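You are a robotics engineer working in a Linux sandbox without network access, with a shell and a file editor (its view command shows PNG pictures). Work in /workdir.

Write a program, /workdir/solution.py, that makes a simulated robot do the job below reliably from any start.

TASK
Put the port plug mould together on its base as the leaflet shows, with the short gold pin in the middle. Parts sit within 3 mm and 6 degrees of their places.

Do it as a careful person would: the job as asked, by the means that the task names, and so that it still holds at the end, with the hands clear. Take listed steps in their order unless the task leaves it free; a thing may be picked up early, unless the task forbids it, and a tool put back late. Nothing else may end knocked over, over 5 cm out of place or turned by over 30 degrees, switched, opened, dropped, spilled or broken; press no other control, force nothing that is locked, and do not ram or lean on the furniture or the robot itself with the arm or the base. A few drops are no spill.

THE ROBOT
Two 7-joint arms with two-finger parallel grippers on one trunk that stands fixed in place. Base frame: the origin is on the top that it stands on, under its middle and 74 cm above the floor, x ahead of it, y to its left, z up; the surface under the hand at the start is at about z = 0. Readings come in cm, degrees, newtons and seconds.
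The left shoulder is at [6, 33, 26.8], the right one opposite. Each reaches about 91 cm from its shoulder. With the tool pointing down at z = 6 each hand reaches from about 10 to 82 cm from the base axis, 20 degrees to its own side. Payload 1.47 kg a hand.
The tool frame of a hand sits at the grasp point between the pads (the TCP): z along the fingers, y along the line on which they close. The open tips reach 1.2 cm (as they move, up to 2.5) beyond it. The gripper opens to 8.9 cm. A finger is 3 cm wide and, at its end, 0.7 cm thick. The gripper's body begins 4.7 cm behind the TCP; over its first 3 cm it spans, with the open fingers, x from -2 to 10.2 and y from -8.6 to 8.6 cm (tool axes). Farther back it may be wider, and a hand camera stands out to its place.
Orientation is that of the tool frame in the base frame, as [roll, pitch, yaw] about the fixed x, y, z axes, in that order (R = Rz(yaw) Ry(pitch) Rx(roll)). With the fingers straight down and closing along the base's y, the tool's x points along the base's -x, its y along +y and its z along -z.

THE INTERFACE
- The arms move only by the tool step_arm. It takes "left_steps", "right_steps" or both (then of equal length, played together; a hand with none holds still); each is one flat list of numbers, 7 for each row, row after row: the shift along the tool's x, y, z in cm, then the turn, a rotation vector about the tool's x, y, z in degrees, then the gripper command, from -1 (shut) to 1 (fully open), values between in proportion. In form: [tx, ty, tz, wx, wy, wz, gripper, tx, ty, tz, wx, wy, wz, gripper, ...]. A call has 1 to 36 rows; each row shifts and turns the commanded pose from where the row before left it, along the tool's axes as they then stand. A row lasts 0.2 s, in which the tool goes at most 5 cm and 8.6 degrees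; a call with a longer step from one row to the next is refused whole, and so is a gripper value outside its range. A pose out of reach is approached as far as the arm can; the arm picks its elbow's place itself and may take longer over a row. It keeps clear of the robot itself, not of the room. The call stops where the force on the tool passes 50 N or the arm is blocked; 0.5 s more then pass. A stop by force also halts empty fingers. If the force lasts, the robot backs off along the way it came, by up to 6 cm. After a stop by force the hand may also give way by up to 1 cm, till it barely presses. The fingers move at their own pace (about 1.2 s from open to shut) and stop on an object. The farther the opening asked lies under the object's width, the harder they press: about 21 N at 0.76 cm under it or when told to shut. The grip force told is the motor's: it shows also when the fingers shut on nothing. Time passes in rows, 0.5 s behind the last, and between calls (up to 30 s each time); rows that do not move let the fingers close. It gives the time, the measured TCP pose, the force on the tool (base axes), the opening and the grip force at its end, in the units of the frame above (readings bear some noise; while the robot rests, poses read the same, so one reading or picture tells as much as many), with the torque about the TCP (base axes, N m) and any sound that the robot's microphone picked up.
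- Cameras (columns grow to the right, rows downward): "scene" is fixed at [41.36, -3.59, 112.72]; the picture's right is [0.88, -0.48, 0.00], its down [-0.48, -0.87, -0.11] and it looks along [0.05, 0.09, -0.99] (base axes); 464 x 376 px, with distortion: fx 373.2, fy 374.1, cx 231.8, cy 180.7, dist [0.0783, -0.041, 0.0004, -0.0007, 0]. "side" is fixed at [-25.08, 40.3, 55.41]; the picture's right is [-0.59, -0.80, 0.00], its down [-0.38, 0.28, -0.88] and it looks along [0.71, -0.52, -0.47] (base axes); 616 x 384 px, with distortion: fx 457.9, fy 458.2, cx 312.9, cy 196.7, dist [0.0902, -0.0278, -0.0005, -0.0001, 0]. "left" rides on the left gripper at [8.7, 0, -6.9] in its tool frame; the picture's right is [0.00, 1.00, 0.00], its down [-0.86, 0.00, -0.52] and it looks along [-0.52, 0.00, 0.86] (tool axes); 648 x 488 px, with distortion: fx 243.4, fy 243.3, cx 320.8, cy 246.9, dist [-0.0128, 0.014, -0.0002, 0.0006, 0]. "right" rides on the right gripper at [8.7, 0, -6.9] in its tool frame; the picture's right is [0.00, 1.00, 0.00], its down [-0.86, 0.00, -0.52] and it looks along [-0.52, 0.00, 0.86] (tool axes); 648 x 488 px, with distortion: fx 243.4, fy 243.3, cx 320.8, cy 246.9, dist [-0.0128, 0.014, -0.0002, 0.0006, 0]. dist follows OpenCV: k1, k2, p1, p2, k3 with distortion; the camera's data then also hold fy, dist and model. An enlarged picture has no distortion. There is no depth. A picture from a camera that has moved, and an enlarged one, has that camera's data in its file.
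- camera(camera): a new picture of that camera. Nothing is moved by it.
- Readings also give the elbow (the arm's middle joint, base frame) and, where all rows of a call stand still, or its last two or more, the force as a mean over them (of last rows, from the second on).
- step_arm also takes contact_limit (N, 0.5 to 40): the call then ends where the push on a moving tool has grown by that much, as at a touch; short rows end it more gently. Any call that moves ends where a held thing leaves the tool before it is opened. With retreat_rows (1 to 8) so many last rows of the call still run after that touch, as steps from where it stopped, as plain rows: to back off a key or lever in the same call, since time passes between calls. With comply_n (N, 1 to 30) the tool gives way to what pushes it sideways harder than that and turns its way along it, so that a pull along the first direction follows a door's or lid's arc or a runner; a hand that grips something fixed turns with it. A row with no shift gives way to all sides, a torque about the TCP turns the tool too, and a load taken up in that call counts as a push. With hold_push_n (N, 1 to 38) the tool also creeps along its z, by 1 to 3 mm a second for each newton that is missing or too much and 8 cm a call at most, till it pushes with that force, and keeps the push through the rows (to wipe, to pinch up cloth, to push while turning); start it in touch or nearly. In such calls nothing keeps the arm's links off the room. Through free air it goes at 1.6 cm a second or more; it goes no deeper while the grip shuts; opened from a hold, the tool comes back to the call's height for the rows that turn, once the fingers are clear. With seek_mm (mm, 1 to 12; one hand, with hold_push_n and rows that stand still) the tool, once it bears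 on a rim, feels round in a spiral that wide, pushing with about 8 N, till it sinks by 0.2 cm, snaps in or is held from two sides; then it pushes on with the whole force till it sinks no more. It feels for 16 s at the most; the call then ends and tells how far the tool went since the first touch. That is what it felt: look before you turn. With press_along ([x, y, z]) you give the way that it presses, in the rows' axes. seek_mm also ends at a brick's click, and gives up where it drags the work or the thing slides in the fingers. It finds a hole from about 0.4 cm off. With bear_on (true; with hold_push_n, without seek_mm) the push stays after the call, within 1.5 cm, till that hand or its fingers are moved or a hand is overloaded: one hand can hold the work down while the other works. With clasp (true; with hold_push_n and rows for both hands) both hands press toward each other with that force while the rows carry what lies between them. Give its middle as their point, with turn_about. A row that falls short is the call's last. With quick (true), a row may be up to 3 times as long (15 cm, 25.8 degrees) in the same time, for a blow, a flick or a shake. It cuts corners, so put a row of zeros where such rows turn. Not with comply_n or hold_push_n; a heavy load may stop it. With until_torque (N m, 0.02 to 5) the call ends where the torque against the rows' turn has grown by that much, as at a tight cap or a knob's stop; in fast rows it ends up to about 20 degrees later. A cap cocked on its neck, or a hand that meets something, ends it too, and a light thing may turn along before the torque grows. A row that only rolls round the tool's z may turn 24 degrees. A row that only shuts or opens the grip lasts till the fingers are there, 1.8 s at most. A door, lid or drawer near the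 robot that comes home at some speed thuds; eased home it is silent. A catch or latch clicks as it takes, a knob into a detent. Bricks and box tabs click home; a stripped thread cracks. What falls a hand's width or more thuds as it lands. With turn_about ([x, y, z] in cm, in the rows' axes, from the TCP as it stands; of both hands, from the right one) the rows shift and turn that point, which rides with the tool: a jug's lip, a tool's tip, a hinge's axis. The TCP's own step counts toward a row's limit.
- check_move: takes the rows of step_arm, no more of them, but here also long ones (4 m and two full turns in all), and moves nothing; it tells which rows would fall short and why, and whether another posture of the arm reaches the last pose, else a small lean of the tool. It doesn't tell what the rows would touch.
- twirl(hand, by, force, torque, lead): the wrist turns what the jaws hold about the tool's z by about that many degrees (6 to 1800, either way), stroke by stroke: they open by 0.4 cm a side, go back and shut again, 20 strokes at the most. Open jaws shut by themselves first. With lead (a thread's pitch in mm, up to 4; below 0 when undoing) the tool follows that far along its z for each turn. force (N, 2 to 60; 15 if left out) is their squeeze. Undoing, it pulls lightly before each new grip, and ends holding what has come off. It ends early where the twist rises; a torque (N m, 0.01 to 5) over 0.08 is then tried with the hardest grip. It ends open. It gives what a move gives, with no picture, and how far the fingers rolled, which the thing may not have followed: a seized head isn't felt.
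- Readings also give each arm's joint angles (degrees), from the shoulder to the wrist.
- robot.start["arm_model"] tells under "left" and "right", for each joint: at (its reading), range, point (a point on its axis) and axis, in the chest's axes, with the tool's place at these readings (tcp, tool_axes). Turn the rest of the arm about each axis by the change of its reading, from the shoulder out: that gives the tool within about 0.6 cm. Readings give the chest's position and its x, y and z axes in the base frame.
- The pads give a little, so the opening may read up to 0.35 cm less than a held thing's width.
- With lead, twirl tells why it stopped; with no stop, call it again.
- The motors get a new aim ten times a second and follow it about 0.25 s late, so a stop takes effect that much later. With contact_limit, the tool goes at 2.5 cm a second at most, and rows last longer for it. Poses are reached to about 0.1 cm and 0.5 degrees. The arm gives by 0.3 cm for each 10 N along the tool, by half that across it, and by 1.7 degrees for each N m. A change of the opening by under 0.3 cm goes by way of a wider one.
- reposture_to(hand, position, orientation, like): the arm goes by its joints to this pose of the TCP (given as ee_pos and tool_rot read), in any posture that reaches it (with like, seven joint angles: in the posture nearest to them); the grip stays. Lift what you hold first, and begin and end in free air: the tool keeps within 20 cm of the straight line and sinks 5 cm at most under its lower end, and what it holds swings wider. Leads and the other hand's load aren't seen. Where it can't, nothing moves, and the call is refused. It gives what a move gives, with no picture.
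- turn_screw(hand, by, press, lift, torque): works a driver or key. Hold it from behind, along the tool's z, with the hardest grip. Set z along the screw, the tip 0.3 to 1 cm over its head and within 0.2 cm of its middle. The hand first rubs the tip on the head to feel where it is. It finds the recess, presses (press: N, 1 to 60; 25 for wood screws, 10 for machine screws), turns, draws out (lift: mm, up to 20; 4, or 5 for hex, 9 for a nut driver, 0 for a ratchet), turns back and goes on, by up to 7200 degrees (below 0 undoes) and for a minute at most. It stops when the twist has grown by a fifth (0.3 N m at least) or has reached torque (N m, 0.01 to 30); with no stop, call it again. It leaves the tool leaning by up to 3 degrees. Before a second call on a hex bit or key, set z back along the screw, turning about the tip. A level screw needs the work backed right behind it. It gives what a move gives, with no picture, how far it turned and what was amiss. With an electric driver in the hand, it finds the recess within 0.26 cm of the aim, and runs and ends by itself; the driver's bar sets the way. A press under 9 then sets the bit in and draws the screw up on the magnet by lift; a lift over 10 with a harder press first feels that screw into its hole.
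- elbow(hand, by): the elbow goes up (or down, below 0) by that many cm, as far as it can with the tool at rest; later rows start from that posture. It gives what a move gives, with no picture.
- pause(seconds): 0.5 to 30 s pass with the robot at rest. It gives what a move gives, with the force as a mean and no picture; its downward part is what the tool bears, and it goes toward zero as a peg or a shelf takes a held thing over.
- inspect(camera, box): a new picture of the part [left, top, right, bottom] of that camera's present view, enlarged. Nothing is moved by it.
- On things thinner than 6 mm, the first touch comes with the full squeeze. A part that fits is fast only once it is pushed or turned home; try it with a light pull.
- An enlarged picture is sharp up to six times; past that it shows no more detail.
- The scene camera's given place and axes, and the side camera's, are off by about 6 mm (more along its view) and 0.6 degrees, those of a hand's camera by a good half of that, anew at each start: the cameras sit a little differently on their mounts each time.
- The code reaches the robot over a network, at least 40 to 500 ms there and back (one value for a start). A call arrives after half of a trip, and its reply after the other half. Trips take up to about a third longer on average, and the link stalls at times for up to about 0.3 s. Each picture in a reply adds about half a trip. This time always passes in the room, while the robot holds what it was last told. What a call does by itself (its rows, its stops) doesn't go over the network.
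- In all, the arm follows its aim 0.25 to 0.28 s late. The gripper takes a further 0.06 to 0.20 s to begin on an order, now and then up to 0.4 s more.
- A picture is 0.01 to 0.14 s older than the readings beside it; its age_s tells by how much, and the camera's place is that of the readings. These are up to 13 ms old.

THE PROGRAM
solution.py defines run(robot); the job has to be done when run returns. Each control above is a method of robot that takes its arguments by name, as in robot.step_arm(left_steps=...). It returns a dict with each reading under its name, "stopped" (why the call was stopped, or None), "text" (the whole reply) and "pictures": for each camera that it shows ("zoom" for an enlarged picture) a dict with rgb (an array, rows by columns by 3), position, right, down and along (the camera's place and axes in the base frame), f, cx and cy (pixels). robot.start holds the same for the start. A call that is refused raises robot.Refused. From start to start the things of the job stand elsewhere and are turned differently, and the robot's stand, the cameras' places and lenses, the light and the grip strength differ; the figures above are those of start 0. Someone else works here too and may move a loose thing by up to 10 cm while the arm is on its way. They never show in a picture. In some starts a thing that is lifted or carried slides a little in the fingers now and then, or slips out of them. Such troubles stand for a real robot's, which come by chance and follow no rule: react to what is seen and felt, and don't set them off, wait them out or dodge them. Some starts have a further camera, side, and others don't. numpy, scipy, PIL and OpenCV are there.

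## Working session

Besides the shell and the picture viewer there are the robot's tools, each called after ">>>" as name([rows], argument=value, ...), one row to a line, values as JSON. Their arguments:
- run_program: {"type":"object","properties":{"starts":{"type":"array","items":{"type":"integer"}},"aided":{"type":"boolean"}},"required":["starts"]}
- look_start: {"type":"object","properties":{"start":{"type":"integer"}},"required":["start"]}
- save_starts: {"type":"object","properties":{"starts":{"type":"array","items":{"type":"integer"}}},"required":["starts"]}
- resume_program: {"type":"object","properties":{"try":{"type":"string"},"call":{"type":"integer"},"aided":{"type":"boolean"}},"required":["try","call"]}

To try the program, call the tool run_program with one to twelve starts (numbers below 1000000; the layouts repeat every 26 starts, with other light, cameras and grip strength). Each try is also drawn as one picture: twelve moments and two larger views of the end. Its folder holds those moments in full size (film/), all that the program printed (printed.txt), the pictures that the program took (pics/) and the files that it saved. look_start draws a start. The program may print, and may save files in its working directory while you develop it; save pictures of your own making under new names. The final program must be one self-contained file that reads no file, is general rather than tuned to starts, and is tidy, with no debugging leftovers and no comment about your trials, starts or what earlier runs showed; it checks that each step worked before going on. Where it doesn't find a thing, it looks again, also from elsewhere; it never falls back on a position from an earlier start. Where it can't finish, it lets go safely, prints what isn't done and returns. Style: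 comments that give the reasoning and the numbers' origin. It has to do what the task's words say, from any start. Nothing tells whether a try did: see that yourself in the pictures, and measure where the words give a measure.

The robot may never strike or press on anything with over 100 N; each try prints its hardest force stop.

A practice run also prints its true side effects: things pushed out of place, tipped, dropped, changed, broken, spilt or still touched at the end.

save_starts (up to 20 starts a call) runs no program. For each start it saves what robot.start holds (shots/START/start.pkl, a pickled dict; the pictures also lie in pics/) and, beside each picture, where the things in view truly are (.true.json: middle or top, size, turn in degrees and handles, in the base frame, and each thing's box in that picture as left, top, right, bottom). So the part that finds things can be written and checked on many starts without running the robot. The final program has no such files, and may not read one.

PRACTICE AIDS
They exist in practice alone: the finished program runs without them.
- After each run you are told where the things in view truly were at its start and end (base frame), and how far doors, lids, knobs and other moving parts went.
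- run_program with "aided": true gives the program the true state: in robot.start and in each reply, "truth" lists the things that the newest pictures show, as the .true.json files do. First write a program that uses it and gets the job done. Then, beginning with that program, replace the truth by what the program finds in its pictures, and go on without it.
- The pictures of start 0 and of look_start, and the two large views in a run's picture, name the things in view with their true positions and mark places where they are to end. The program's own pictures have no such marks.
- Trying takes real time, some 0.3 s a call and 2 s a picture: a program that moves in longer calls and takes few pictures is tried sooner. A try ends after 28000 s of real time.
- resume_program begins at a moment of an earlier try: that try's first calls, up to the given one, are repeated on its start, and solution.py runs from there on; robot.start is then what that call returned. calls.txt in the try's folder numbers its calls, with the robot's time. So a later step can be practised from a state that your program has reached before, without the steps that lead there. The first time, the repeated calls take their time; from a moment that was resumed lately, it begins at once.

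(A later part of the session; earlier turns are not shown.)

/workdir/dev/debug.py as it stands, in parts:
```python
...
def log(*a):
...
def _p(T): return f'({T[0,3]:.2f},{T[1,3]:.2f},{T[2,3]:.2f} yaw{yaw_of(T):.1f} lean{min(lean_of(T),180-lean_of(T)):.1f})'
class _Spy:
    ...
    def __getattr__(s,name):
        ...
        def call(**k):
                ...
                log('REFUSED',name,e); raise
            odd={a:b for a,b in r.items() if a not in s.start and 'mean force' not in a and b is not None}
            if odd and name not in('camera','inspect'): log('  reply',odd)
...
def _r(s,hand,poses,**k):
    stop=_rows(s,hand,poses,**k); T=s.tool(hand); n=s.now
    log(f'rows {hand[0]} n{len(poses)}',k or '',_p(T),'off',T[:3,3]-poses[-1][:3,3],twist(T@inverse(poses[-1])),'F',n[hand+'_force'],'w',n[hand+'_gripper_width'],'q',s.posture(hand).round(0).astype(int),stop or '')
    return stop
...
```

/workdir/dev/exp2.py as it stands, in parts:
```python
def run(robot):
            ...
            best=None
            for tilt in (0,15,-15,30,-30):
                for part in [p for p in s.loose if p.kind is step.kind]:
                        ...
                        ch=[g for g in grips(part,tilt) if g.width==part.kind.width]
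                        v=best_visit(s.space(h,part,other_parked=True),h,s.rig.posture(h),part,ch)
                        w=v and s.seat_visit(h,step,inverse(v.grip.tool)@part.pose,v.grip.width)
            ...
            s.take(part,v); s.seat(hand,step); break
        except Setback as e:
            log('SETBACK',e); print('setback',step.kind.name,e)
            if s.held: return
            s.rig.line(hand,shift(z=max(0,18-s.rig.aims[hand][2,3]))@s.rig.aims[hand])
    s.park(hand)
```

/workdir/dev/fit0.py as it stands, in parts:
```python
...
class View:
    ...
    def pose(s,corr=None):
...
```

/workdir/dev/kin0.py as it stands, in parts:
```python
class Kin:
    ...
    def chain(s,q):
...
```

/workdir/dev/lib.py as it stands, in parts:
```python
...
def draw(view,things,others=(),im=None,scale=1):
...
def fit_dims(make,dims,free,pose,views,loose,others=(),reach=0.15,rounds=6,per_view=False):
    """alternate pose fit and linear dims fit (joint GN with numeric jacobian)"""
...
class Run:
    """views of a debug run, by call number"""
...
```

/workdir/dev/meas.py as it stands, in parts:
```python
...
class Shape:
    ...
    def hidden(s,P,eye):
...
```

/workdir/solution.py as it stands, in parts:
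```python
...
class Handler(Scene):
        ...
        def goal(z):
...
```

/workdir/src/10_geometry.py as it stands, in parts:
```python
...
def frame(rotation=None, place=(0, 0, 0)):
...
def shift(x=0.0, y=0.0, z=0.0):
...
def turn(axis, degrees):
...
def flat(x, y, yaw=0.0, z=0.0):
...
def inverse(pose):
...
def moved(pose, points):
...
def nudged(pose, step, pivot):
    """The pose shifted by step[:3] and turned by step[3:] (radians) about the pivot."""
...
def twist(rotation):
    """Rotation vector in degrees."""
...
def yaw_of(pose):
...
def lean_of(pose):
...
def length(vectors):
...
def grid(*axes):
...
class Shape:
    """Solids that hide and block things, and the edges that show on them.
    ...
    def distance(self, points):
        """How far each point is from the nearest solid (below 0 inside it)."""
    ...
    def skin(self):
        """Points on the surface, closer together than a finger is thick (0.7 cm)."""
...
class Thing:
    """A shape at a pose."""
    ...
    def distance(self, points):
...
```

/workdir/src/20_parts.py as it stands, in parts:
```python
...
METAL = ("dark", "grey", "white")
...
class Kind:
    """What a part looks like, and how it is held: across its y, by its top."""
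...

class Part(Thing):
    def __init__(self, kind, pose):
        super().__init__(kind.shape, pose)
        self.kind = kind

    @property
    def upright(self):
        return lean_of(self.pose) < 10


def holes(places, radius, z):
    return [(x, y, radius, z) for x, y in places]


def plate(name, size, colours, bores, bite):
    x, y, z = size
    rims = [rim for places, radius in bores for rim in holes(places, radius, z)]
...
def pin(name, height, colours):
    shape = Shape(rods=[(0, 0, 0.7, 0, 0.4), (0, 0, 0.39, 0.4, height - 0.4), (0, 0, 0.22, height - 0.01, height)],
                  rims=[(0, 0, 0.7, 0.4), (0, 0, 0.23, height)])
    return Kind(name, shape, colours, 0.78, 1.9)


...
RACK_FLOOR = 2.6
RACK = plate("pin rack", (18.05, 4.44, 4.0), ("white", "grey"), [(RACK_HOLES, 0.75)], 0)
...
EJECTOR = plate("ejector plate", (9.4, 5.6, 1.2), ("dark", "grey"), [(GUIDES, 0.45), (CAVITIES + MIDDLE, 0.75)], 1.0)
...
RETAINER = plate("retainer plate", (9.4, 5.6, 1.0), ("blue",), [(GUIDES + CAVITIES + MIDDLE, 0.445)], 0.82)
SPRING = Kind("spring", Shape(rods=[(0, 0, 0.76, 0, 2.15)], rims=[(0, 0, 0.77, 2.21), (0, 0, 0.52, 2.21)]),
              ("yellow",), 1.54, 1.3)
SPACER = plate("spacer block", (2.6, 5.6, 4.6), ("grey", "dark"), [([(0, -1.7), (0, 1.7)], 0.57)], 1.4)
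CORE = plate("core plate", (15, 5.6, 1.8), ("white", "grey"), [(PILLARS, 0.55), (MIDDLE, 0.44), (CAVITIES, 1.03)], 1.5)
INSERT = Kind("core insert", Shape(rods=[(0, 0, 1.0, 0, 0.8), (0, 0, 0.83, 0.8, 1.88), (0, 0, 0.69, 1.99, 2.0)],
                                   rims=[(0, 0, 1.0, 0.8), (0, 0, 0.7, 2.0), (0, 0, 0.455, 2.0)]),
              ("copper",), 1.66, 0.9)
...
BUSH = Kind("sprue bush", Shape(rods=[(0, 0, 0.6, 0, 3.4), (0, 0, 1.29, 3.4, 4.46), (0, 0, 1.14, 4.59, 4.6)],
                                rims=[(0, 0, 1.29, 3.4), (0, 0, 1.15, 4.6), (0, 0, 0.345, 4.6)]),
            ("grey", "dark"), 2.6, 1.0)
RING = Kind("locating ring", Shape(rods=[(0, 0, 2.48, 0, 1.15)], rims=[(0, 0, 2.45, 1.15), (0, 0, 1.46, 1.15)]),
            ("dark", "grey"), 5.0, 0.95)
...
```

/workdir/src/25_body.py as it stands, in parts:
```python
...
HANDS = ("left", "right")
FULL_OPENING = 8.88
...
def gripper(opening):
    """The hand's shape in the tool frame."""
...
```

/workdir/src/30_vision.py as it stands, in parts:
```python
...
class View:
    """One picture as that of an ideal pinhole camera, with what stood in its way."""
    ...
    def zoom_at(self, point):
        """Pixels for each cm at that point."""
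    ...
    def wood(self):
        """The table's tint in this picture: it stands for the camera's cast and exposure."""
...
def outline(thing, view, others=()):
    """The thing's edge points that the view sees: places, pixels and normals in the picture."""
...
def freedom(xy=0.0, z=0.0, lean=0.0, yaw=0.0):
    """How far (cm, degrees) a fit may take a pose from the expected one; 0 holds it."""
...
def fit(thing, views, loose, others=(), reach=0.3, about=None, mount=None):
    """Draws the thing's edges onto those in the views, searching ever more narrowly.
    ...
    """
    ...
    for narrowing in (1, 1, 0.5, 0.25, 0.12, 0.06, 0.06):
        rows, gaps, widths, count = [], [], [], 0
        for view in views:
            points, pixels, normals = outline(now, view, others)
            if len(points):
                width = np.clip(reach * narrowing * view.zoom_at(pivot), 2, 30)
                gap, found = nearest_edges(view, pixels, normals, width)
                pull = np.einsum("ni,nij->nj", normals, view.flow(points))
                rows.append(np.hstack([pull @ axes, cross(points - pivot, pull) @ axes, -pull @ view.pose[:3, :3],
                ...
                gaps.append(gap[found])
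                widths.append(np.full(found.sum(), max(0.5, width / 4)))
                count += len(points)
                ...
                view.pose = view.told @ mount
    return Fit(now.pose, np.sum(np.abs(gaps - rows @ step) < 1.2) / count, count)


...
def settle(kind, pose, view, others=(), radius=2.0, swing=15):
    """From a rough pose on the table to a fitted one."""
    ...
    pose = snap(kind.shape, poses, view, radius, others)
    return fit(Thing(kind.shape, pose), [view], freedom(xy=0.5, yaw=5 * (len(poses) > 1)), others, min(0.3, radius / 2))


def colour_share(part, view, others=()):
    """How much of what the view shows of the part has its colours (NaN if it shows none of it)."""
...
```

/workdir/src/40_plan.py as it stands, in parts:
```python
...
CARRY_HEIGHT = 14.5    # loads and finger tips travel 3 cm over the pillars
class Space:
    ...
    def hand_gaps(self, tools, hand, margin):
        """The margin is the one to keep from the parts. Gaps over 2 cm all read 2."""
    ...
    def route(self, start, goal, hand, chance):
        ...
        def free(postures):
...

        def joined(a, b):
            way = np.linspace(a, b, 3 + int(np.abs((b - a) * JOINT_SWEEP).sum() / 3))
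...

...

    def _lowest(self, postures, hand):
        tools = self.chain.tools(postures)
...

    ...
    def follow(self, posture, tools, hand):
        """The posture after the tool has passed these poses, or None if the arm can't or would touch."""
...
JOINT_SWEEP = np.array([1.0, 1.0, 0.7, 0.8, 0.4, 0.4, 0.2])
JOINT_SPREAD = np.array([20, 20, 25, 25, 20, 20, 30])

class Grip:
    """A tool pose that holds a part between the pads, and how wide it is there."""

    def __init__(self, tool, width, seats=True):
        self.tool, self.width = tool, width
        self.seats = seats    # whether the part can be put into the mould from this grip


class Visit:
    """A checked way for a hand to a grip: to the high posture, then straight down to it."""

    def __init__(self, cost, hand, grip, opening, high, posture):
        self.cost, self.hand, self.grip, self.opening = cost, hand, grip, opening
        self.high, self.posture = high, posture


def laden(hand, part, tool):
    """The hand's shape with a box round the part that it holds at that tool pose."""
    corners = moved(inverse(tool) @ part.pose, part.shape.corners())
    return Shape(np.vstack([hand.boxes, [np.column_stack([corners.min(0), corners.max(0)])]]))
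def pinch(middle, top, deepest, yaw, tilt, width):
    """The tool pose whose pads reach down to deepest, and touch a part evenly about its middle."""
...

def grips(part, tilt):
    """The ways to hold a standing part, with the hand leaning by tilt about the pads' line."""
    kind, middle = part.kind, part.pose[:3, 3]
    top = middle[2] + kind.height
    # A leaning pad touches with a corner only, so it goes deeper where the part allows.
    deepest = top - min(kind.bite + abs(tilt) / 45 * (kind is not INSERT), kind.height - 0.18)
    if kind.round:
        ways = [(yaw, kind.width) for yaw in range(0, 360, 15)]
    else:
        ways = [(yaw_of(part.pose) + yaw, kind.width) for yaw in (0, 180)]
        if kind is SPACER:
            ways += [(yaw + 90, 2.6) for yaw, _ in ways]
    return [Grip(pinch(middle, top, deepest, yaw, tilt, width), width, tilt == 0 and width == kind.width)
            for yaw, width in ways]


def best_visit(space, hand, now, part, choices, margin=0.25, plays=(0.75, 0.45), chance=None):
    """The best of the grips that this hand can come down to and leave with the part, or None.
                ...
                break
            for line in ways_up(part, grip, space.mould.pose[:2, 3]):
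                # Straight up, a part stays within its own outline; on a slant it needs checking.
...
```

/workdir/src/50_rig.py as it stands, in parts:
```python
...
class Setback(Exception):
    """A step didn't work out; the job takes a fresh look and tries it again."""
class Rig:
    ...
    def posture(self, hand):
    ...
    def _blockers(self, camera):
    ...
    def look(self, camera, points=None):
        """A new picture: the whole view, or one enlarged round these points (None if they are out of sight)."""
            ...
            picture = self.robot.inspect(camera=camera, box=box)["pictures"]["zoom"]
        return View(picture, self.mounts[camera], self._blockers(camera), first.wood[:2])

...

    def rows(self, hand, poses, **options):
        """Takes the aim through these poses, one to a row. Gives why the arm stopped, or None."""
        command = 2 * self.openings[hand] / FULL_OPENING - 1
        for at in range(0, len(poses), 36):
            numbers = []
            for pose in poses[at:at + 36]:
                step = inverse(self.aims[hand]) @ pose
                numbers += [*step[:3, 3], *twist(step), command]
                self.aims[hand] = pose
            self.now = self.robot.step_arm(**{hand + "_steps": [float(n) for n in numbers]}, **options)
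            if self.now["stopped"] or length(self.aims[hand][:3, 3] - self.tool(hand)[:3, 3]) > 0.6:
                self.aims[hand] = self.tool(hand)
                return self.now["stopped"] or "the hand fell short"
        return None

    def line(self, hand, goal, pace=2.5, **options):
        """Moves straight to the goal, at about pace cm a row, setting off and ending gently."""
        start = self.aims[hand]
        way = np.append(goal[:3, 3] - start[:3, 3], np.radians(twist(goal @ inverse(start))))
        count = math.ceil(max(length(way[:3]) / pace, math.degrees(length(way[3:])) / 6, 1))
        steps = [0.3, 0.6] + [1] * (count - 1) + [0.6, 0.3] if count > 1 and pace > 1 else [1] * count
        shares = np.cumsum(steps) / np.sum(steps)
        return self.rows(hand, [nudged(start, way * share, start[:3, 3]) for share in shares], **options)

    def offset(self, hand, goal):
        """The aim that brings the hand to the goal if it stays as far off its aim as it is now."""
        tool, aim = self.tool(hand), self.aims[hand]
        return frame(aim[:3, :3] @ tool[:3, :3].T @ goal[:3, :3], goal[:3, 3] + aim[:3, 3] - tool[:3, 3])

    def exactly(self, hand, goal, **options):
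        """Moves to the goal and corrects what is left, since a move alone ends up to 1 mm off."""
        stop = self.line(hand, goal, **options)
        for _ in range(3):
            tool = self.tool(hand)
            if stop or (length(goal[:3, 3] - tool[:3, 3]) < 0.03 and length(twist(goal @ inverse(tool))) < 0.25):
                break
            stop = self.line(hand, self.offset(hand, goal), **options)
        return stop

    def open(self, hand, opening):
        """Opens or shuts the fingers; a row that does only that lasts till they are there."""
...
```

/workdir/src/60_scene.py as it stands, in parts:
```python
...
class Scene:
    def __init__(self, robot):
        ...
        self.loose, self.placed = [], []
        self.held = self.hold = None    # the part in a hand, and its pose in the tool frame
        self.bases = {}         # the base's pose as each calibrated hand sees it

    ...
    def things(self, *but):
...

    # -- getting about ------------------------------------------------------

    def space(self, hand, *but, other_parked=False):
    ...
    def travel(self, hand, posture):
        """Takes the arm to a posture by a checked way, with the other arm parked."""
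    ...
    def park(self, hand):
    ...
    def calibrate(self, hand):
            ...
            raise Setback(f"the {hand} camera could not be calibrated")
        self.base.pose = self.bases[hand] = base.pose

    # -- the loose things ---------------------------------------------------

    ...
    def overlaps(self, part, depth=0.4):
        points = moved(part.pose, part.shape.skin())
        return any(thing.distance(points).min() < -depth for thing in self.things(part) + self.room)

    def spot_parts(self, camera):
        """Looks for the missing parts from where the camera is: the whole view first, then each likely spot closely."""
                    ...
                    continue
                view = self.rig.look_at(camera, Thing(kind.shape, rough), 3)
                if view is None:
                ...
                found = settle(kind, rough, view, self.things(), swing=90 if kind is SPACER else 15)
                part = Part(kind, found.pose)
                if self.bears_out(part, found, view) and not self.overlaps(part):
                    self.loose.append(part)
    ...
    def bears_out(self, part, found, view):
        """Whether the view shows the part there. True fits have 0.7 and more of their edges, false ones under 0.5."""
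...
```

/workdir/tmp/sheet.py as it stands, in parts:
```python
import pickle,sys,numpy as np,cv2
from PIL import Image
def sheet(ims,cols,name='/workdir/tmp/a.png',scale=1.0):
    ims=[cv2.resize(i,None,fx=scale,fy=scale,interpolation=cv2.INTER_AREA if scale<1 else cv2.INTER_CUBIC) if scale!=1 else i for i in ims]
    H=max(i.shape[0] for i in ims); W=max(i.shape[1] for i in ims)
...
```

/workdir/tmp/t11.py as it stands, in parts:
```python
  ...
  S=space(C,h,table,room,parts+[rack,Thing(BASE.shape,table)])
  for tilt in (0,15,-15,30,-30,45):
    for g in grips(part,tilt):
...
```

```bash
cd /workdir && python3 - <<'E'
p='src/30_vision.py'; s=open(p).read()
s=s.replace('''        rows, gaps, widths, count = [], [], [], 0
        for view in views:
            points, pixels, normals = outline(now, view, others)
            if len(points):
                width = np.clip(reach * narrowing * view.zoom_at(pivot), 2, 30)
''','''        rows, gaps, widths, count = [], [], [], 0
        for view in views:
            points, pixels, normals = outline(now, view, others)
            if len(points):
                # Bevels make the shapes uncertain by some 0.3 mm, however close the view.
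                width = np.clip(max(reach * narrowing, 0.06) * view.zoom_at(pivot), 2, 30)
''').replace("np.abs(gaps - rows @ step) < 1.2) / count","np.abs(gaps - rows @ step) < 2.4 * widths) / count")
s=s.replace("widths.append(np.full(found.sum(), max(0.5, width / 4)))","widths.append(np.full(found.sum(), width / 4))")
open(p,'w').write(s)
E
cat > tmp/t16.py <<'E'
exec(open('/workdir/dev/lib.py').read())
R=Run('008'); ims=[]
rack=Part(RACK,flat(29.12,-1.65,29.7))
def mk(h,rt,r,rh,hh): return Shape(rods=[(0,0,rh,0,hh),(0,0,r,hh,h-0.4),(0,0,rt-.01,h-0.01,h)],rims=[(0,0,rh,hh),(0,0,rt,h)])
for n in (367,404,436):
    v=R.view(n); f=fit(rack,[v],freedom(xy=.3,z=.2,yaw=1)); print(f.pose[:3,3],f.share); r=Part(RACK,f.pose)
    d,P=fit_dims(mk,dict(h=6.8,rt=.23,r=.39,rh=.7,hh=.4),['h','rt','r'],flat(34.98,1.68,0,2.6),[v],freedom(xy=.3),[r])
    ims.append(draw(v,[Thing(mk(**d),P[0])],[r]))
for n,p in ((285,flat(34.55,14.04,0,2.4)),):
    v=R.view(n); e=Part(EJECTOR,flat(34.55,14.05,45,1.6)); f=fit(e,[v],freedom(xy=.3,z=.2,yaw=1)); print(f.pose[:3,3],f.share); e.pose=f.pose
    d,P=fit_dims(mk,dict(h=5.6,rt=.23,r=.39,rh=.7,hh=.4),['h','rt','r','rh'],f.pose@shift(z=.8),[v],freedom(xy=.3),[])
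    ims.append(draw(v,[Thing(mk(**d),P[0])],[]))
def sp(r,ro,ri,h): return Shape(rods=[(0,0,r,0,2.15)],rims=[(0,0,ro,h),(0,0,ri,h)])
for n in (562,576,660,689):
    v=R.view(n); f=settle(SPRING,flat(28.45,-15.2),v,radius=.8); print(n,f.pose[:3,3],f.share,f.count); ims.append(draw(v,[Thing(SPRING.shape,f.pose)]))
sheet(ims,3,scale=.75)
E
export OMP_NUM_THREADS=1; python3 tmp/t16.py
```

```text
[29.081 -1.656 -0.085] 0.7563025210084033
mk {'h': 6.81, 'rt': 0.271, 'r': 0.4} mad 0.14 at [34.952  1.681  2.6  ] -0.0
[29.045 -1.648 -0.058] 0.723404255319149
mk {'h': 6.731, 'rt': 0.267, 'r': 0.403} mad 0.13 at [34.864  1.684  2.6  ] -0.0
[29.053 -1.646 -0.089] 0.773109243697479
mk {'h': 6.834, 'rt': 0.271, 'r': 0.4} mad 0.14 at [34.934  1.692  2.6  ] 0.0
[34.575 14.086  1.59 ] 0.8383233532934131
mk {'h': 5.63, 'rt': 0.271, 'r': 0.401, 'rh': 0.702} mad 0.18 at [34.576 14.035  2.39 ] 44.64
562 [ 28.517 -15.128  -0.   ] 0.921875 64
576 [ 28.436 -15.269  -0.   ] 0.921875 64
660 [ 28.492 -15.144  -0.   ] 0.953125 64
689 [ 28.441 -15.204  -0.   ] 0.9375 64
```

View /workdir/tmp/a.png

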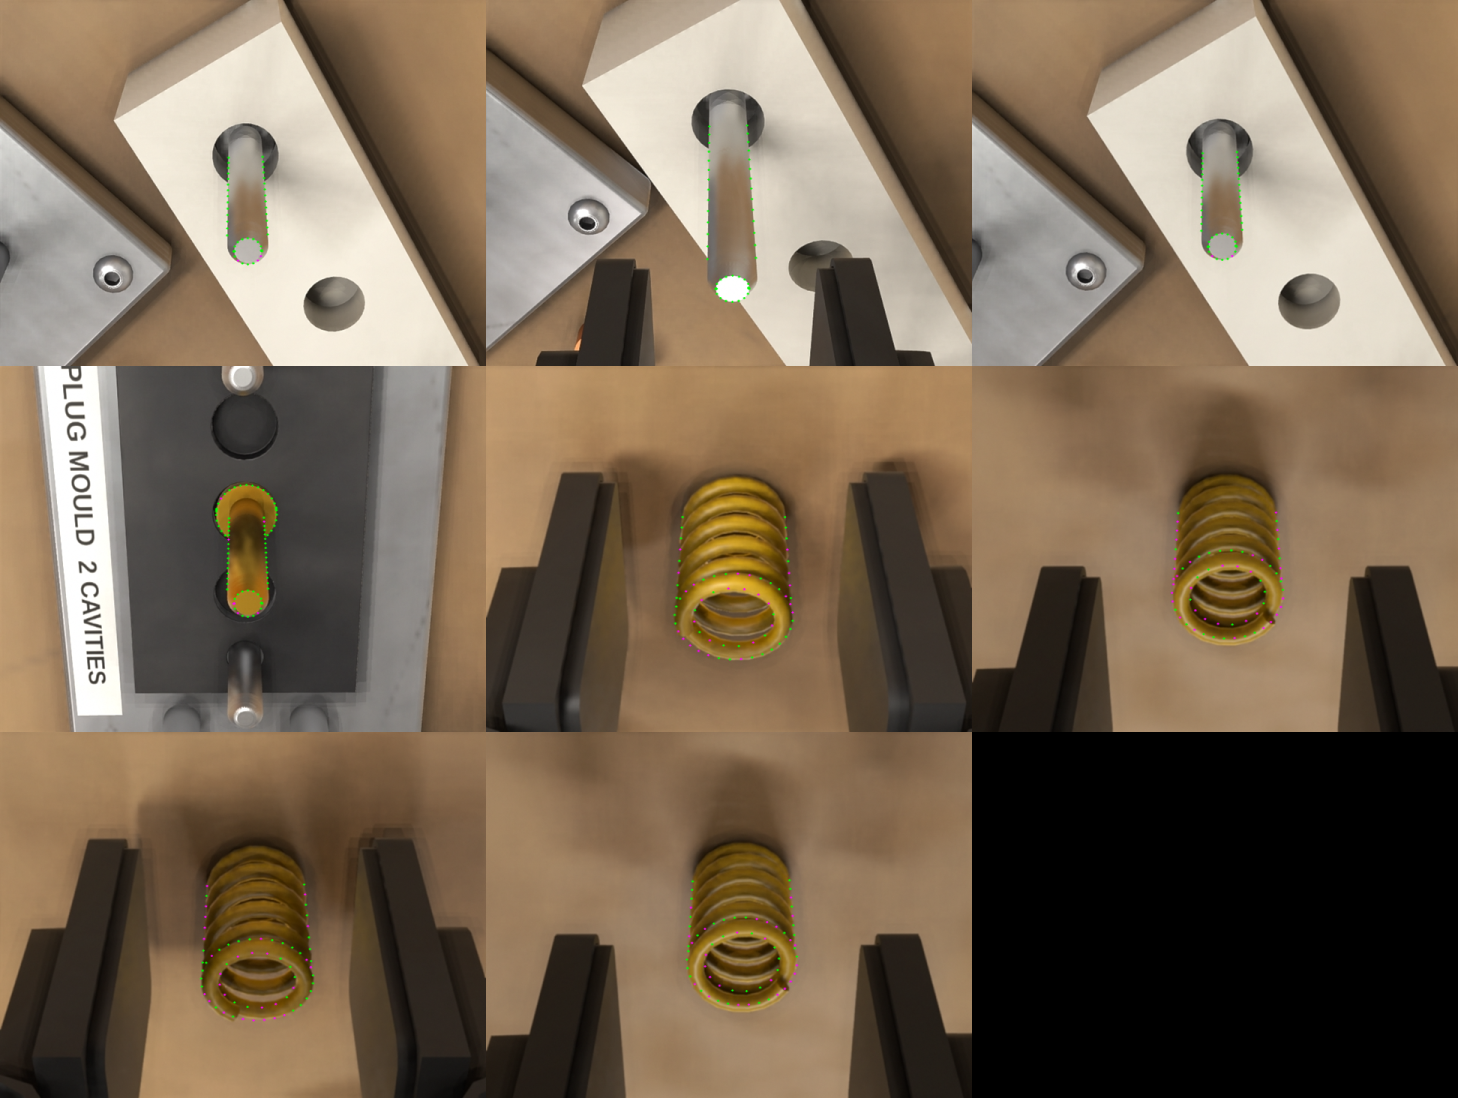

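```bash
cd /workdir && python3 - <<'E'
def sub(p,*pairs):
    s=open(p).read()
    for a,b in pairs:
        assert a in s,(p,a)
        s=s.replace(a,b)
    open(p,'w').write(s)
def between(p,a,b,new):
    s=open(p).read(); i=s.index(a); j=s.index(b,i) if b else len(s)
    open(p,'w').write(s[:i]+new+s[j:])
open('dev/ed.py','w').write('''def sub(p,*pairs):
    p='/workdir/'+p; s=open(p).read()
    for a,b in pairs:
        assert a in s,(p,a)
        s=s.replace(a,b)
    open(p,'w').write(s)
def between(p,a,b,new):
    p='/workdir/'+p; s=open(p).read(); i=s.index(a); j=s.index(b,i) if b else len(s)
    open(p,'w').write(s[:i]+new+s[j:])
''')
sub('src/20_parts.py',
 ("(0, 0, 0.39, 0.4, height - 0.4), (0, 0, 0.22, height - 0.01, height)]","(0, 0, 0.4, 0.4, height - 0.3), (0, 0, 0.26, height - 0.01, height)]"),
 ("(0, 0, 0.23, height)])\n    return Kind(name, shape, colours, 0.78, 1.9)","(0, 0, 0.27, height)])\n    return Kind(name, shape, colours, 0.8, 1.9)"),
 ('''Shape(rods=[(0, 0, 0.76, 0, 2.15)], rims=[(0, 0, 0.77, 2.21), (0, 0, 0.52, 2.21)]),
''','''Shape(rods=[(0, 0, 0.76, 0, 2.15)],
                              rims=[(0, 0, 0.8, 0.16), (0, 0, 0.77, 2.21), (0, 0, 0.52, 2.21)]),
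'''),
 ('(2.6, 5.6, 4.6), ("grey", "dark")','(2.6, 5.6, 4.6), METAL'),
 ('''            ("grey", "dark"), 2.6, 1.0)''','''            METAL, 2.6, 1.0)'''))
sub('src/30_vision.py',
 ('''    return fit(Thing(kind.shape, pose), [view], freedom(xy=0.5, yaw=5 * (len(poses) > 1)), others, min(0.3, radius / 2))
''','''    # Far out, the arm's readings err by up to 2 mm in height. The larger a thing, the better its size tells that.
    loose = freedom(xy=0.5, z=0.03 * kind.radius, yaw=5 * (len(poses) > 1))
    return fit(Thing(kind.shape, pose), [view], loose, others, min(0.3, radius / 2))
'''))
between('src/40_plan.py','        def joined(a, b):','    def _lowest(','''        def advance(a, b):
            """How far a straight move from a gets toward b."""
            way = np.linspace(a, b, 3 + int(np.abs((b - a) * JOINT_SWEEP).sum() / 3))
            for at in range(1, len(way), 12):
                good = free(way[at:at + 12])
                if not good.all():
                    return way[max(at + good.argmin() - 2, 0)], False
            return b, True

        # Grow a tree from each end, by turns toward a random posture and toward each other, till they meet.
        trees, low, high = ([[start]], [[goal]]), self.chain.range[:, 0] + 12, self.chain.range[:, 1] - 12
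        mine = [start]
        for count in range(300):
            other = min(trees[1 - count % 2], key=lambda way: length((way[-1] - mine[-1]) * JOINT_SWEEP))
            end, met = advance(other[-1], mine[-1])
            if met:
                way = other + mine[::-1] if count % 2 else mine + other[::-1]
                break
            trees[1 - count % 2].append(other + [end])
            spread = chance.normal(size=7) * JOINT_SPREAD * chance.uniform(0.3, 1 + count / 100)
            via = np.clip(start + chance.random() * (goal - start) + spread, low, high)
            near = min(trees[1 - count % 2], key=lambda way: length((way[-1] - via) * JOINT_SWEEP))
            mine = near + [advance(near[-1], via)[0]]
            trees[1 - count % 2].append(mine)
        else:
            return None
        # Leave out every posture that the way can do without.
        route, at = [], 0
        while at < len(way) - 1:
            at = next(i for i in range(len(way) - 1, at, -1) if i == at + 1 or advance(way[at], way[i])[1])
            route.append(way[at])
        return route

''')
between('src/40_plan.py','class Grip:','def laden(','''class Grip:
    """A tool pose that holds a part between the pads, and how wide it is there."""

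    def __init__(self, tool, width):
        self.tool, self.width = tool, width


class Visit:
    """A checked way for a hand to a grip: to the posture, straight to the knee, then plumb down.

    high and knee are shifts from the grip; at the knee the finger tips are just over the part.
    """

    def __init__(self, cost, hand, grip, opening, posture, high, knee):
        self.cost, self.hand, self.grip, self.opening = cost, hand, grip, opening
        self.posture, self.high, self.knee = posture, high, knee


''')
between('src/40_plan.py','def grips(part, tilt):','def best_visit(','''def grips(part, tilt):
    """The ways to hold a standing part, with the hand leaning by tilt about the pads' line."""
    kind, middle = part.kind, part.pose[:3, 3]
    top = middle[2] + kind.height
    # A leaning pad touches with a corner only, so it goes deeper where the part allows.
    deepest = top - min(kind.bite + abs(tilt) / 45 * (kind is not INSERT), kind.height - 0.18)
    if kind.round:
        ways = [(yaw, kind.width) for yaw in range(0, 360, 15)]
    else:
        ways = [(yaw_of(part.pose) + yaw, kind.width) for yaw in (0, 180)]
        if kind is SPACER:
            ways += [(yaw + 90, 2.6) for yaw, _ in ways]
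    return [Grip(pinch(middle, top, deepest, yaw, tilt, width), width) for yaw, width in ways]


''')
between('src/40_plan.py','            for line in ways_up(',None,'''            for knee, high in ways_up(part, grip, space.mould.pose[:2, 3]):
                line = np.array([shift(*offset) @ grip.tool for offset in (knee / 2, *np.linspace(knee, high, 13))])
                # Straight up, a part stays within its own outline; on a slant it needs checking.
                swept = laden(shape, part, grip.tool) if high[:2].any() else shape
                top = space.follow(posture, line[1::4], shape)
                if top is not None and space.hand_gaps(line, swept, margin).min() > 0:
                    best = Visit(cost, hand, grip, opening, top, high, knee)
                    break
    return best


def ways_up(part, grip, middle):
    """Knees and ends of ways up to carrying height: plumb, or slanting toward the table's middle or the wrist."""
    heights = moved(part.pose, part.shape.corners())[:, 2]
    tips = moved(grip.tool, gripper(grip.width).corners())[:, 2].min()
    knee = np.array([0, 0, heights.max() + 1 - tips])
    rise = max(CARRY_HEIGHT - min(tips, heights.min()), 5)
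    inward, back = middle - grip.tool[:2, 3], -grip.tool[:2, 2]
    slants = [np.zeros(2)]
    if length(inward) > 20:
        slants += [inward / length(inward) * share for share in (0.3, 0.8)]
    if length(back) > 0.1:
        slants += [back * 0.6, back * 1.3]
    return [(knee, np.append(slant * (rise - knee[2]), rise)) for slant in slants]
''')
# rig
between('src/50_rig.py','        return View(picture, self.mounts[camera], self._blockers','    def rows(','''        view = View(picture, self.mounts[camera], self._blockers(camera), first.wood[:2])
        if camera in HANDS:
            # The arm settles by some 0.5 mm after a call; the picture's own data have its present place.
            view.tool = view.told @ inverse(self.lenses[camera])
        return view

    def look_at(self, camera, *things, border=1.0):
        corners = np.vstack([moved(thing.pose, thing.shape.corners()) for thing in things])
        return self.look(camera, (corners[:, None] + grid([-border, border], [-border, border], [0])).reshape(-1, 3))

    def felt(self, hand):
        """The force on the resting hand, as a mean over half a second."""
        self.now = self.robot.pause(seconds=0.5)
        return np.array(self.now[hand + "_force"], float)

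''')
between('src/50_rig.py','    def rows(','    def open(','''    def rows(self, hand, poses, **options):
        """Takes the aim through these poses, one to a row. Gives why the arm stopped, or None."""
        command = 2 * self.openings[hand] / FULL_OPENING - 1
        for at in range(0, len(poses), 36):
            way, numbers = [self.aims[hand], *poses[at:at + 36]], []
            for before, after in zip(way, way[1:]):
                step = inverse(before) @ after
                numbers += [*step[:3, 3], *twist(step), command]
            self.now = self.robot.step_arm(**{hand + "_steps": [float(n) for n in numbers]}, **options)
            tool, stop = self.tool(hand), self.now["stopped"]
            if not stop and length(way[-1][:3, 3] - tool[:3, 3]) < 0.6:
                self.aims[hand] = way[-1]
                continue
            self.aims[hand] = tool
            if "on the row's line" in self.now["text"]:
                # After a touch the aim stays on the way, as far along as the tool got.
                fine = [a + (b - a) * share for a, b in zip(way, way[1:]) for share in np.linspace(0, 1, 21)]
                nearest = min(fine, key=lambda pose: length(pose[:3, 3] - tool[:3, 3]))
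                self.aims[hand] = frame(Rotation.from_matrix(nearest[:3, :3]).as_matrix(), nearest[:3, 3])
            return stop or "the hand fell short"
        return None

    def line(self, hand, goal, pace=2.5, **options):
        """Moves straight to the goal, at about pace cm a row; a fast move sets off and ends gently."""
        start = self.aims[hand]
        way = np.append(goal[:3, 3] - start[:3, 3], np.radians(twist(goal @ inverse(start))))
        count = math.ceil(max(length(way[:3]) / pace, math.degrees(length(way[3:])) / 6, 1))
        steps = [0.3, 0.6] + [1] * (count - 1) + [0.6, 0.3] if count > 1 and pace > 1 else [1] * count
        shares = np.cumsum(steps) / np.sum(steps)
        return self.rows(hand, [nudged(start, way * share, start[:3, 3]) for share in shares], **options)

    def offset(self, hand, goal):
        """The aim that brings the hand to the goal if it stays as far off its aim as it is now.

        The arm ignores changes under 1 mm, so such corrections ride on longer moves.
        """
        tool, aim = self.tool(hand), self.aims[hand]
        return frame(aim[:3, :3] @ tool[:3, :3].T @ goal[:3, :3], goal[:3, 3] + aim[:3, 3] - tool[:3, 3])

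''')
sub('src/60_scene.py',
 ("self.rig.look_at(camera, Thing(kind.shape, rough), 3)","self.rig.look_at(camera, Thing(kind.shape, rough), border=3)"),
 ('''        points = moved(part.pose, part.shape.skin())
        return any(thing.distance(points).min() < -depth for thing in self.things(part) + self.room)
''','''        middle = (0, 0, part.kind.height / 2)
        points = moved(part.pose, np.vstack([part.shape.skin(), middle]))
        return any(thing.distance(points).min() < -depth for thing in self.things(part) + self.room)
'''),
 ("        self.base.pose = self.bases[hand] = base.pose\n","        self.bases[hand] = base.pose\n        self.rebase(base.pose)\n"),
 ('''    # -- getting about''','''    def rebase(self, pose):
        """Takes a new measure of the base; what has been placed on it goes along."""
        change = pose @ inverse(self.table)
        for part in [self.base] + self.placed:
            part.pose = change @ part.pose

    # -- getting about'''))
E
cat > src/70_hands.py <<'E'


# ---------------------------------------------------------------------------
# Handling: taking a part up and setting it down
# ---------------------------------------------------------------------------

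TOUCH = 4            # N: well over the force readings' noise of about 1 N
SIDEWAYS_GIVE = 0.015    # cm that the arm gives for each N across the tool


class Handler(Scene):
    def refit(self, camera, part):
        """Looks closely at a loose part. Gives whether it is there, or None if it is hidden."""
        view, others = self.rig.look_at(camera, part), self.things(part)
        if view is None or len(outline(part, view, others)[0]) <= 20:
            return None
        found = settle(part.kind, part.resting(), view, others, radius=0.8, swing=3)
        if found.share > 0.55:
            part.pose = found.pose
        return found.share > 0.55

    def check_round(self, hand, place):
        """Makes sure that the parts round a place are still where they were; one may have been moved by 10 cm."""
        wide, gone = self.rig.look(hand), []
        for part in self.loose:
            others = self.things(part)
            if part.distance(place[None])[0] < 20 and len(outline(part, wide, others)[0]) > 20:
                found = fit(part, [wide], freedom(xy=0.2, yaw=1), others)
                if not self.bears_out(Part(part.kind, found.pose), found, wide) and self.refit(hand, part) is False:
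                    gone.append(part)
        if gone:
            self.forget(*gone)
            self.spot_parts(hand)
            raise Setback(f"the {gone[0].kind.name} has been moved")

    def forget(self, *parts):
        self.loose = [part for part in self.loose if part not in parts]

    def move(self, hand, goal):
        """A move through what should be free air, which ends at a touch."""
        stop = self.rig.line(hand, self.rig.offset(hand, goal), contact_limit=TOUCH)
        if stop:
            raise Setback(stop)

    def take(self, part, visit):
        """Comes down to the part, looking again on the way, and lifts it."""
        rig, hand, kind = self.rig, visit.hand, part.kind
        hold = inverse(visit.grip.tool) @ part.pose
        rig.open(hand, visit.opening)
        self.travel(hand, visit.posture)
        self.check_round(hand, part.pose[:3, 3])
        for offset in (visit.knee, np.zeros(3), None):
            if self.refit(hand, part) is False:
                self.forget(part)
                raise Setback(f"the {kind.name} is not where it was")
            if offset is not None:
                self.move(hand, shift(*offset) @ part.pose @ inverse(hold))
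        rig.open(hand, 0)
        self.forget(part)
        # The pads bring the part to their middle.
        self.held, self.hold, self.span = part, inverse(rig.tool(hand)) @ part.pose, visit.grip.width
        self.hold[1, 3] = 0
        start = rig.aims[hand]
        log('gripped', kind.name, rig.width(hand), rig.now[hand + '_gripper_force'], self.hold[:3,3]-hold[:3,3])
        rig.line(hand, shift(*visit.knee) @ start, pace=0.5)
        rig.line(hand, shift(*visit.high) @ start)
        self.see_held(hand)

    def see_held(self, hand, *more):
        """Measures how the part sits in the fingers, in a picture that also shows the other things."""
        part = self.held
        if abs(self.rig.width(hand) - self.span) > 0.4:
            raise Setback(f"the {part.kind.name} has left the fingers")
        part.pose = self.rig.tool(hand) @ self.hold
        view = self.rig.look_at(hand, part, *more)
        part.pose = view.tool @ self.hold
        # It most likely sits as it did. If it has slid, it did so in the pads' plane.
        still, slid = (fit(part, [view], np.array(loose), self.things(), about=view.tool)
                       for loose in ((0.03, 0.03, 0.01, 0.002, 0.002, 0.003), (0.3, 0.05, 0.3, 0.005, 0.1, 0.01)))
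        found = slid if slid.share > still.share + 0.1 else still
        part.pose, self.hold = found.pose, inverse(view.tool) @ found.pose
        log('hold', self.hold[:3, 3], self.hold[:3, 2], 'slid' if found is slid else '')
        return view

    def seat_visit(self, hand, step, hold, width):
        """The way to set a part on its seat from that hold, or None."""
        seat = self.table @ shift(step.x, 0, step.foot)
        # Only the bush and the ring stand clear of pins and pillars; all else is held from the long sides.
        yaws = range(0, 360, 30) if step.kind in (BUSH, RING) else (0, 180)
        heading = yaw_of(inverse(hold) @ turn("z", 90)) - 90 if step.kind.round else 0
        choices = [Grip(seat @ turn("z", yaw - heading) @ inverse(hold), width) for yaw in yaws]
        return best_visit(self.space(hand, other_parked=True), hand, self.rig.posture(hand),
                          Part(step.kind, seat), choices, margin=0.05, plays=(0.4,))

    def see_mould(self, hand, view, host):
        """Measures the base and the host in this view. Each arm's readings have their own bias of about 1 mm."""
        for thing in dict.fromkeys((self.base, host)):
            found = fit(thing, [view], freedom(xy=0.1, z=0.03, yaw=0.3), self.things(thing) + [self.held] * bool(self.held))
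            if found.share > 0.6 and found.count > 20:
                if thing is self.base:
                    self.bases[hand] = found.pose
                    self.rebase(found.pose)
                thing.pose = found.pose

    def host_of(self, step):
        return next(part for part in [self.base] + self.placed if part.kind is step.host)

    def seat(self, hand, step):
        rig, part, host = self.rig, self.held, self.host_of(step)
        self.rebase(self.bases[hand])
        visit = self.seat_visit(hand, step, self.hold, self.span)
        if visit is None:
            raise Setback("no way to seat")
        part.pose = rig.tool(hand) @ self.hold
        self.travel(hand, visit.posture)
        yaw = yaw_of(inverse(self.table) @ visit.grip.tool @ self.hold)
        for rise, shown in ((2.0, self.base), (0.8, host), (0.3, host)):
            self.see_mould(hand, self.see_held(hand, shown), host)
            foot = moved(host.pose, (step.x, 0, step.entry + rise - host.foot))
            self.move(hand, flat(*foot[:2], yaw_of(host.pose) + yaw, foot[2]) @ inverse(self.hold))
        self.push_home(hand, step, host.pose[2, 3] + step.foot - host.foot)
        rig.open(hand, visit.opening)
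        self.held = None
        self.move(hand, shift(*visit.high) @ rig.tool(hand))
        if not self.check_seat(hand, step):
            raise Setback(f"the {part.kind.name} is not on its seat")

    def push_home(self, hand, step, home):
        """Lowers the part till it bears on its seat, feeling for the way where it catches."""
        rig, part = self.rig, self.held
        tare, left = rig.felt(hand), math.inf
        for attempt in range(6):
            before, left = left, (rig.tool(hand) @ self.hold)[2, 3] - home
            stop = rig.line(hand, shift(z=-left - 0.4) @ rig.aims[hand], pace=0.3, contact_limit=TOUCH + 2 * attempt)
            left = (rig.tool(hand) @ self.hold)[2, 3] - home
            log('lowered', part.kind.name, _p(inverse(self.table) @ rig.tool(hand) @ self.hold), f'left {left:.2f}', bool(stop))
            if left > 0.2:
                self.see_held(hand)
                left = part.pose[2, 3] - home
            if left < 0.2:
                return
            push = (rig.felt(hand) - tare)[:2]
            log('caught', push)
            if length(push) > 1.5 or left < before - 0.3:
                # A taper or a bore pushes it aside: go with the push, backing off a little.
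                rig.line(hand, shift(*(push * SIDEWAYS_GIVE), 0.3) @ rig.aims[hand])
            else:
                rig.rows(hand, [rig.aims[hand]] * 3, hold_push_n=8, seek_mm=3, press_along=(-rig.aims[hand][2, :3]).tolist())
        raise Setback(f"the {part.kind.name} doesn't go home")

    def check_seat(self, hand, step):
        """Whether the hand's camera shows the part on its seat; if so, it counts as placed."""
        host = self.host_of(step)
        view = self.rig.look_at(hand, host)
        self.see_mould(hand, view, host)
        part = Part(step.kind, host.pose @ shift(step.x, 0, step.foot - host.foot), step.foot)
        found = fit(part, [view], freedom(xy=0.1, z=0.03 * step.kind.radius, yaw=0 if step.kind.round else 1), self.things())
        log('seated', part.kind.name, (inverse(part.pose) @ found.pose)[:3, 3], found.share, found.count, colour_share(Part(part.kind, found.pose), view, self.things()))
        if found.share < 0.55 or length(found.pose[:3, 3] - part.pose[:3, 3]) > 0.25:
            return False
        part.pose = found.pose
        self.placed.append(part)
        return True
E
python3 - <<'E'
exec(open('/workdir/dev/ed.py').read())
between('src/20_parts.py','class Part(Thing):','def holes(','''class Part(Thing):
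    def __init__(self, kind, pose, foot=0.0):
        super().__init__(kind.shape, pose)
        self.kind = kind
        self.foot = foot    # the height over the table of what it rests on

    @property
    def upright(self):
        return lean_of(self.pose) < 10

    def resting(self):
        """Its pose, brought to the height at which it ought to rest."""
        return shift(z=self.foot - moved(self.pose, self.shape.corners())[:, 2].min()) @ self.pose


''')
sub('src/60_scene.py',('''                    part = Part(kind, found.pose)
                    if self.bears_out(part, found, view):''','''                    part = Part(kind, found.pose, RACK_FLOOR)
                    if self.bears_out(part, found, view):'''),
 ("        self.held = self.hold = None    # the part in a hand, and its pose in the tool frame\n","        # The part in a hand, its pose in the tool frame, and its width between the pads.\n        self.held = self.hold = self.span = None\n"))
sub('dev/debug.py',("q',s.posture(hand).round(0).astype(int),stop or '')","q',s.posture(hand).round(0).astype(int),(stop or '')[:110])"),
 ("if a not in s.start and 'mean force' not in a and b is not None","if a not in s.start and 'mean force' not in a and 'joints allow' not in a and 'stopped' not in a and b is not None"))
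sub('dev/exp2.py',("        except Setback as e:","        except Setback as e:\n            err=e"),("            if s.held: return\n","            if s.held or 'seat' in str(e): return\n"),("    s.park(hand)","      else: return\n    s.park(hand)"),("v=best_visit(s.space(h,part","v=ch and best_visit(s.space(h,part"),("(0,15,-15,30,-30):","(0,15,-15,30,-30,45):"))
E
python3 dev/build.py debug exp2
```

```text
1604 lines
```

>>> run_program(starts=[16,20])

```text
start 16: the program ran to its end; ended at 162 s after 160 calls; force stops 0; side effects: none; picture: runs/010_start16/film.png
truly, at the start (base frame, cm): ejector plate middle [71.0, 25.7, 0.6], turned -61.0 degrees; retainer plate middle [61.3, 49.0, 0.5], turned 82.0 degrees; core plate middle [54.7, 15.8, 0.9], turned -127.0 degrees; cavity plate middle [46.6, 37.3, 1.1], turned 159.0 degrees; cover plate middle [33.3, 28.5, 0.6], turned -162.0 degrees; sprue puller middle [31.1, -0.5, 5.4], turned -150.0 degrees; spacer block middle [8.1, -21.9, 2.3], turned -170.0 degrees; ejector pin middle [35.0, 1.7, 6.0], turned -150.0 degrees; return spring middle [28.4, -15.2, 1.2], turned 122.0 degrees; core insert middle [25.1, 5.3, 1.0], turned -116.0 degrees; spacer block middle [-6.3, -9.4, 2.3], turned -112.0 degrees; ejector pin middle [27.2, -2.8, 6.0], turned -150.0 degrees; return spring middle [21.6, 8.7, 1.2], turned 144.0 degrees; core insert middle [16.2, 5.1, 1.0], turned -158.0 degrees; sprue bush middle [43.4, 6.9, 2.3], turned 82.0 degrees; locating ring middle [20.4, -13.4, 0.6], turned 64.0 degrees
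truly, at the end (base frame, cm): ejector plate middle [78.1, 29.9, 0.6], turned -63.0 degrees; retainer plate middle [61.3, 49.0, 0.5], turned 82.0 degrees; core plate middle [54.7, 15.8, 0.9], turned -127.0 degrees; cavity plate middle [46.6, 37.3, 1.1], turned 159.0 degrees; cover plate middle [33.3, 28.5, 0.6], turned -162.0 degrees; sprue puller middle [31.1, -0.5, 5.4], turned -150.0 degrees; spacer block middle [8.1, -21.9, 2.3], turned -170.0 degrees; ejector pin middle [35.0, 1.7, 6.0], turned -150.0 degrees; return spring middle [28.4, -15.2, 1.2], turned 122.0 degrees; core insert middle [25.1, 5.3, 1.0], turned -116.0 degrees; spacer block middle [-6.3, -9.4, 2.3], turned -112.0 degrees; ejector pin middle [27.2, -2.8, 6.0], turned -150.0 degrees; return spring middle [21.6, 8.7, 1.2], turned 144.0 degrees; core insert middle [16.2, 5.1, 1.0], turned -158.0 degrees; sprue bush middle [43.4, 6.9, 2.3], turned 82.0 degrees; locating ring middle [20.4, -13.4, 0.6], turned 64.0 degrees
missing ['core insert'] 82.2 13.133169757
setback ejector plate the ejector plate is not where it was
setback ejector plate the ejector plate has left the fingers

start 20: the program ran to its end; ended at 62 s after 71 calls; force stops 0; side effects: none; picture: runs/010_start20/film.png
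truly, at the start (base frame, cm): ejector plate middle [61.5, 46.6, 0.6], turned 15.0 degrees; retainer plate middle [72.0, 37.1, 0.5], turned -133.0 degrees; core plate middle [69.8, 21.8, 0.9], turned 120.0 degrees; cavity plate middle [52.8, 31.7, 1.1], turned -59.0 degrees; cover plate middle [30.5, 30.8, 0.6], turned 19.0 degrees; sprue puller middle [33.8, -7.0, 5.4], turned -145.0 degrees; spacer block middle [47.4, 5.4, 2.3], turned -31.0 degrees; ejector pin middle [37.5, -4.4, 6.0], turned -145.0 degrees; return spring middle [9.8, -0.9, 1.2], turned -119.0 degrees; core insert middle [39.5, 3.2, 1.0], turned -136.0 degrees; spacer block middle [11.0, -19.5, 2.3], turned -164.0 degrees; ejector pin middle [30.1, -9.6, 6.0], turned -145.0 degrees; return spring middle [12.0, 20.1, 1.2], turned 40.0 degrees; core insert middle [21.2, -0.7, 1.0], turned 0.0 degrees; sprue bush middle [9.1, 8.1, 2.3], turned -175.0 degrees; locating ring middle [18.1, 21.9, 0.6], turned -37.0 degrees
truly, at the end (base frame, cm): ejector plate middle [61.5, 46.6, 0.6], turned 15.0 degrees; retainer plate middle [72.0, 37.1, 0.5], turned -133.0 degrees; core plate middle [69.8, 21.8, 0.9], turned 120.0 degrees; cavity plate middle [52.8, 31.7, 1.1], turned -59.0 degrees; cover plate middle [30.5, 30.8, 0.6], turned 19.0 degrees; sprue puller middle [33.8, -7.0, 5.4], turned -145.0 degrees; spacer block middle [47.4, 5.4, 2.3], turned -31.0 degrees; ejector pin middle [37.5, -4.4, 6.0], turned -145.0 degrees; return spring middle [9.8, -0.9, 1.2], turned -119.0 degrees; core insert middle [39.5, 3.2, 1.0], turned -136.0 degrees; spacer block middle [11.0, -19.5, 2.3], turned -164.0 degrees; ejector pin middle [30.1, -9.6, 6.0], turned -145.0 degrees; return spring middle [12.0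, 20.1, 1.2], turned 40.0 degrees; core insert middle [21.2, -0.7, 1.0], turned 0.0 degrees; sprue bush middle [9.1, 8.1, 2.3], turned -175.0 degrees; locating ring middle [18.1, 21.9, 0.6], turned -37.0 degrees
missing [] 61.7 10.214002386
no plan ejector plate
```

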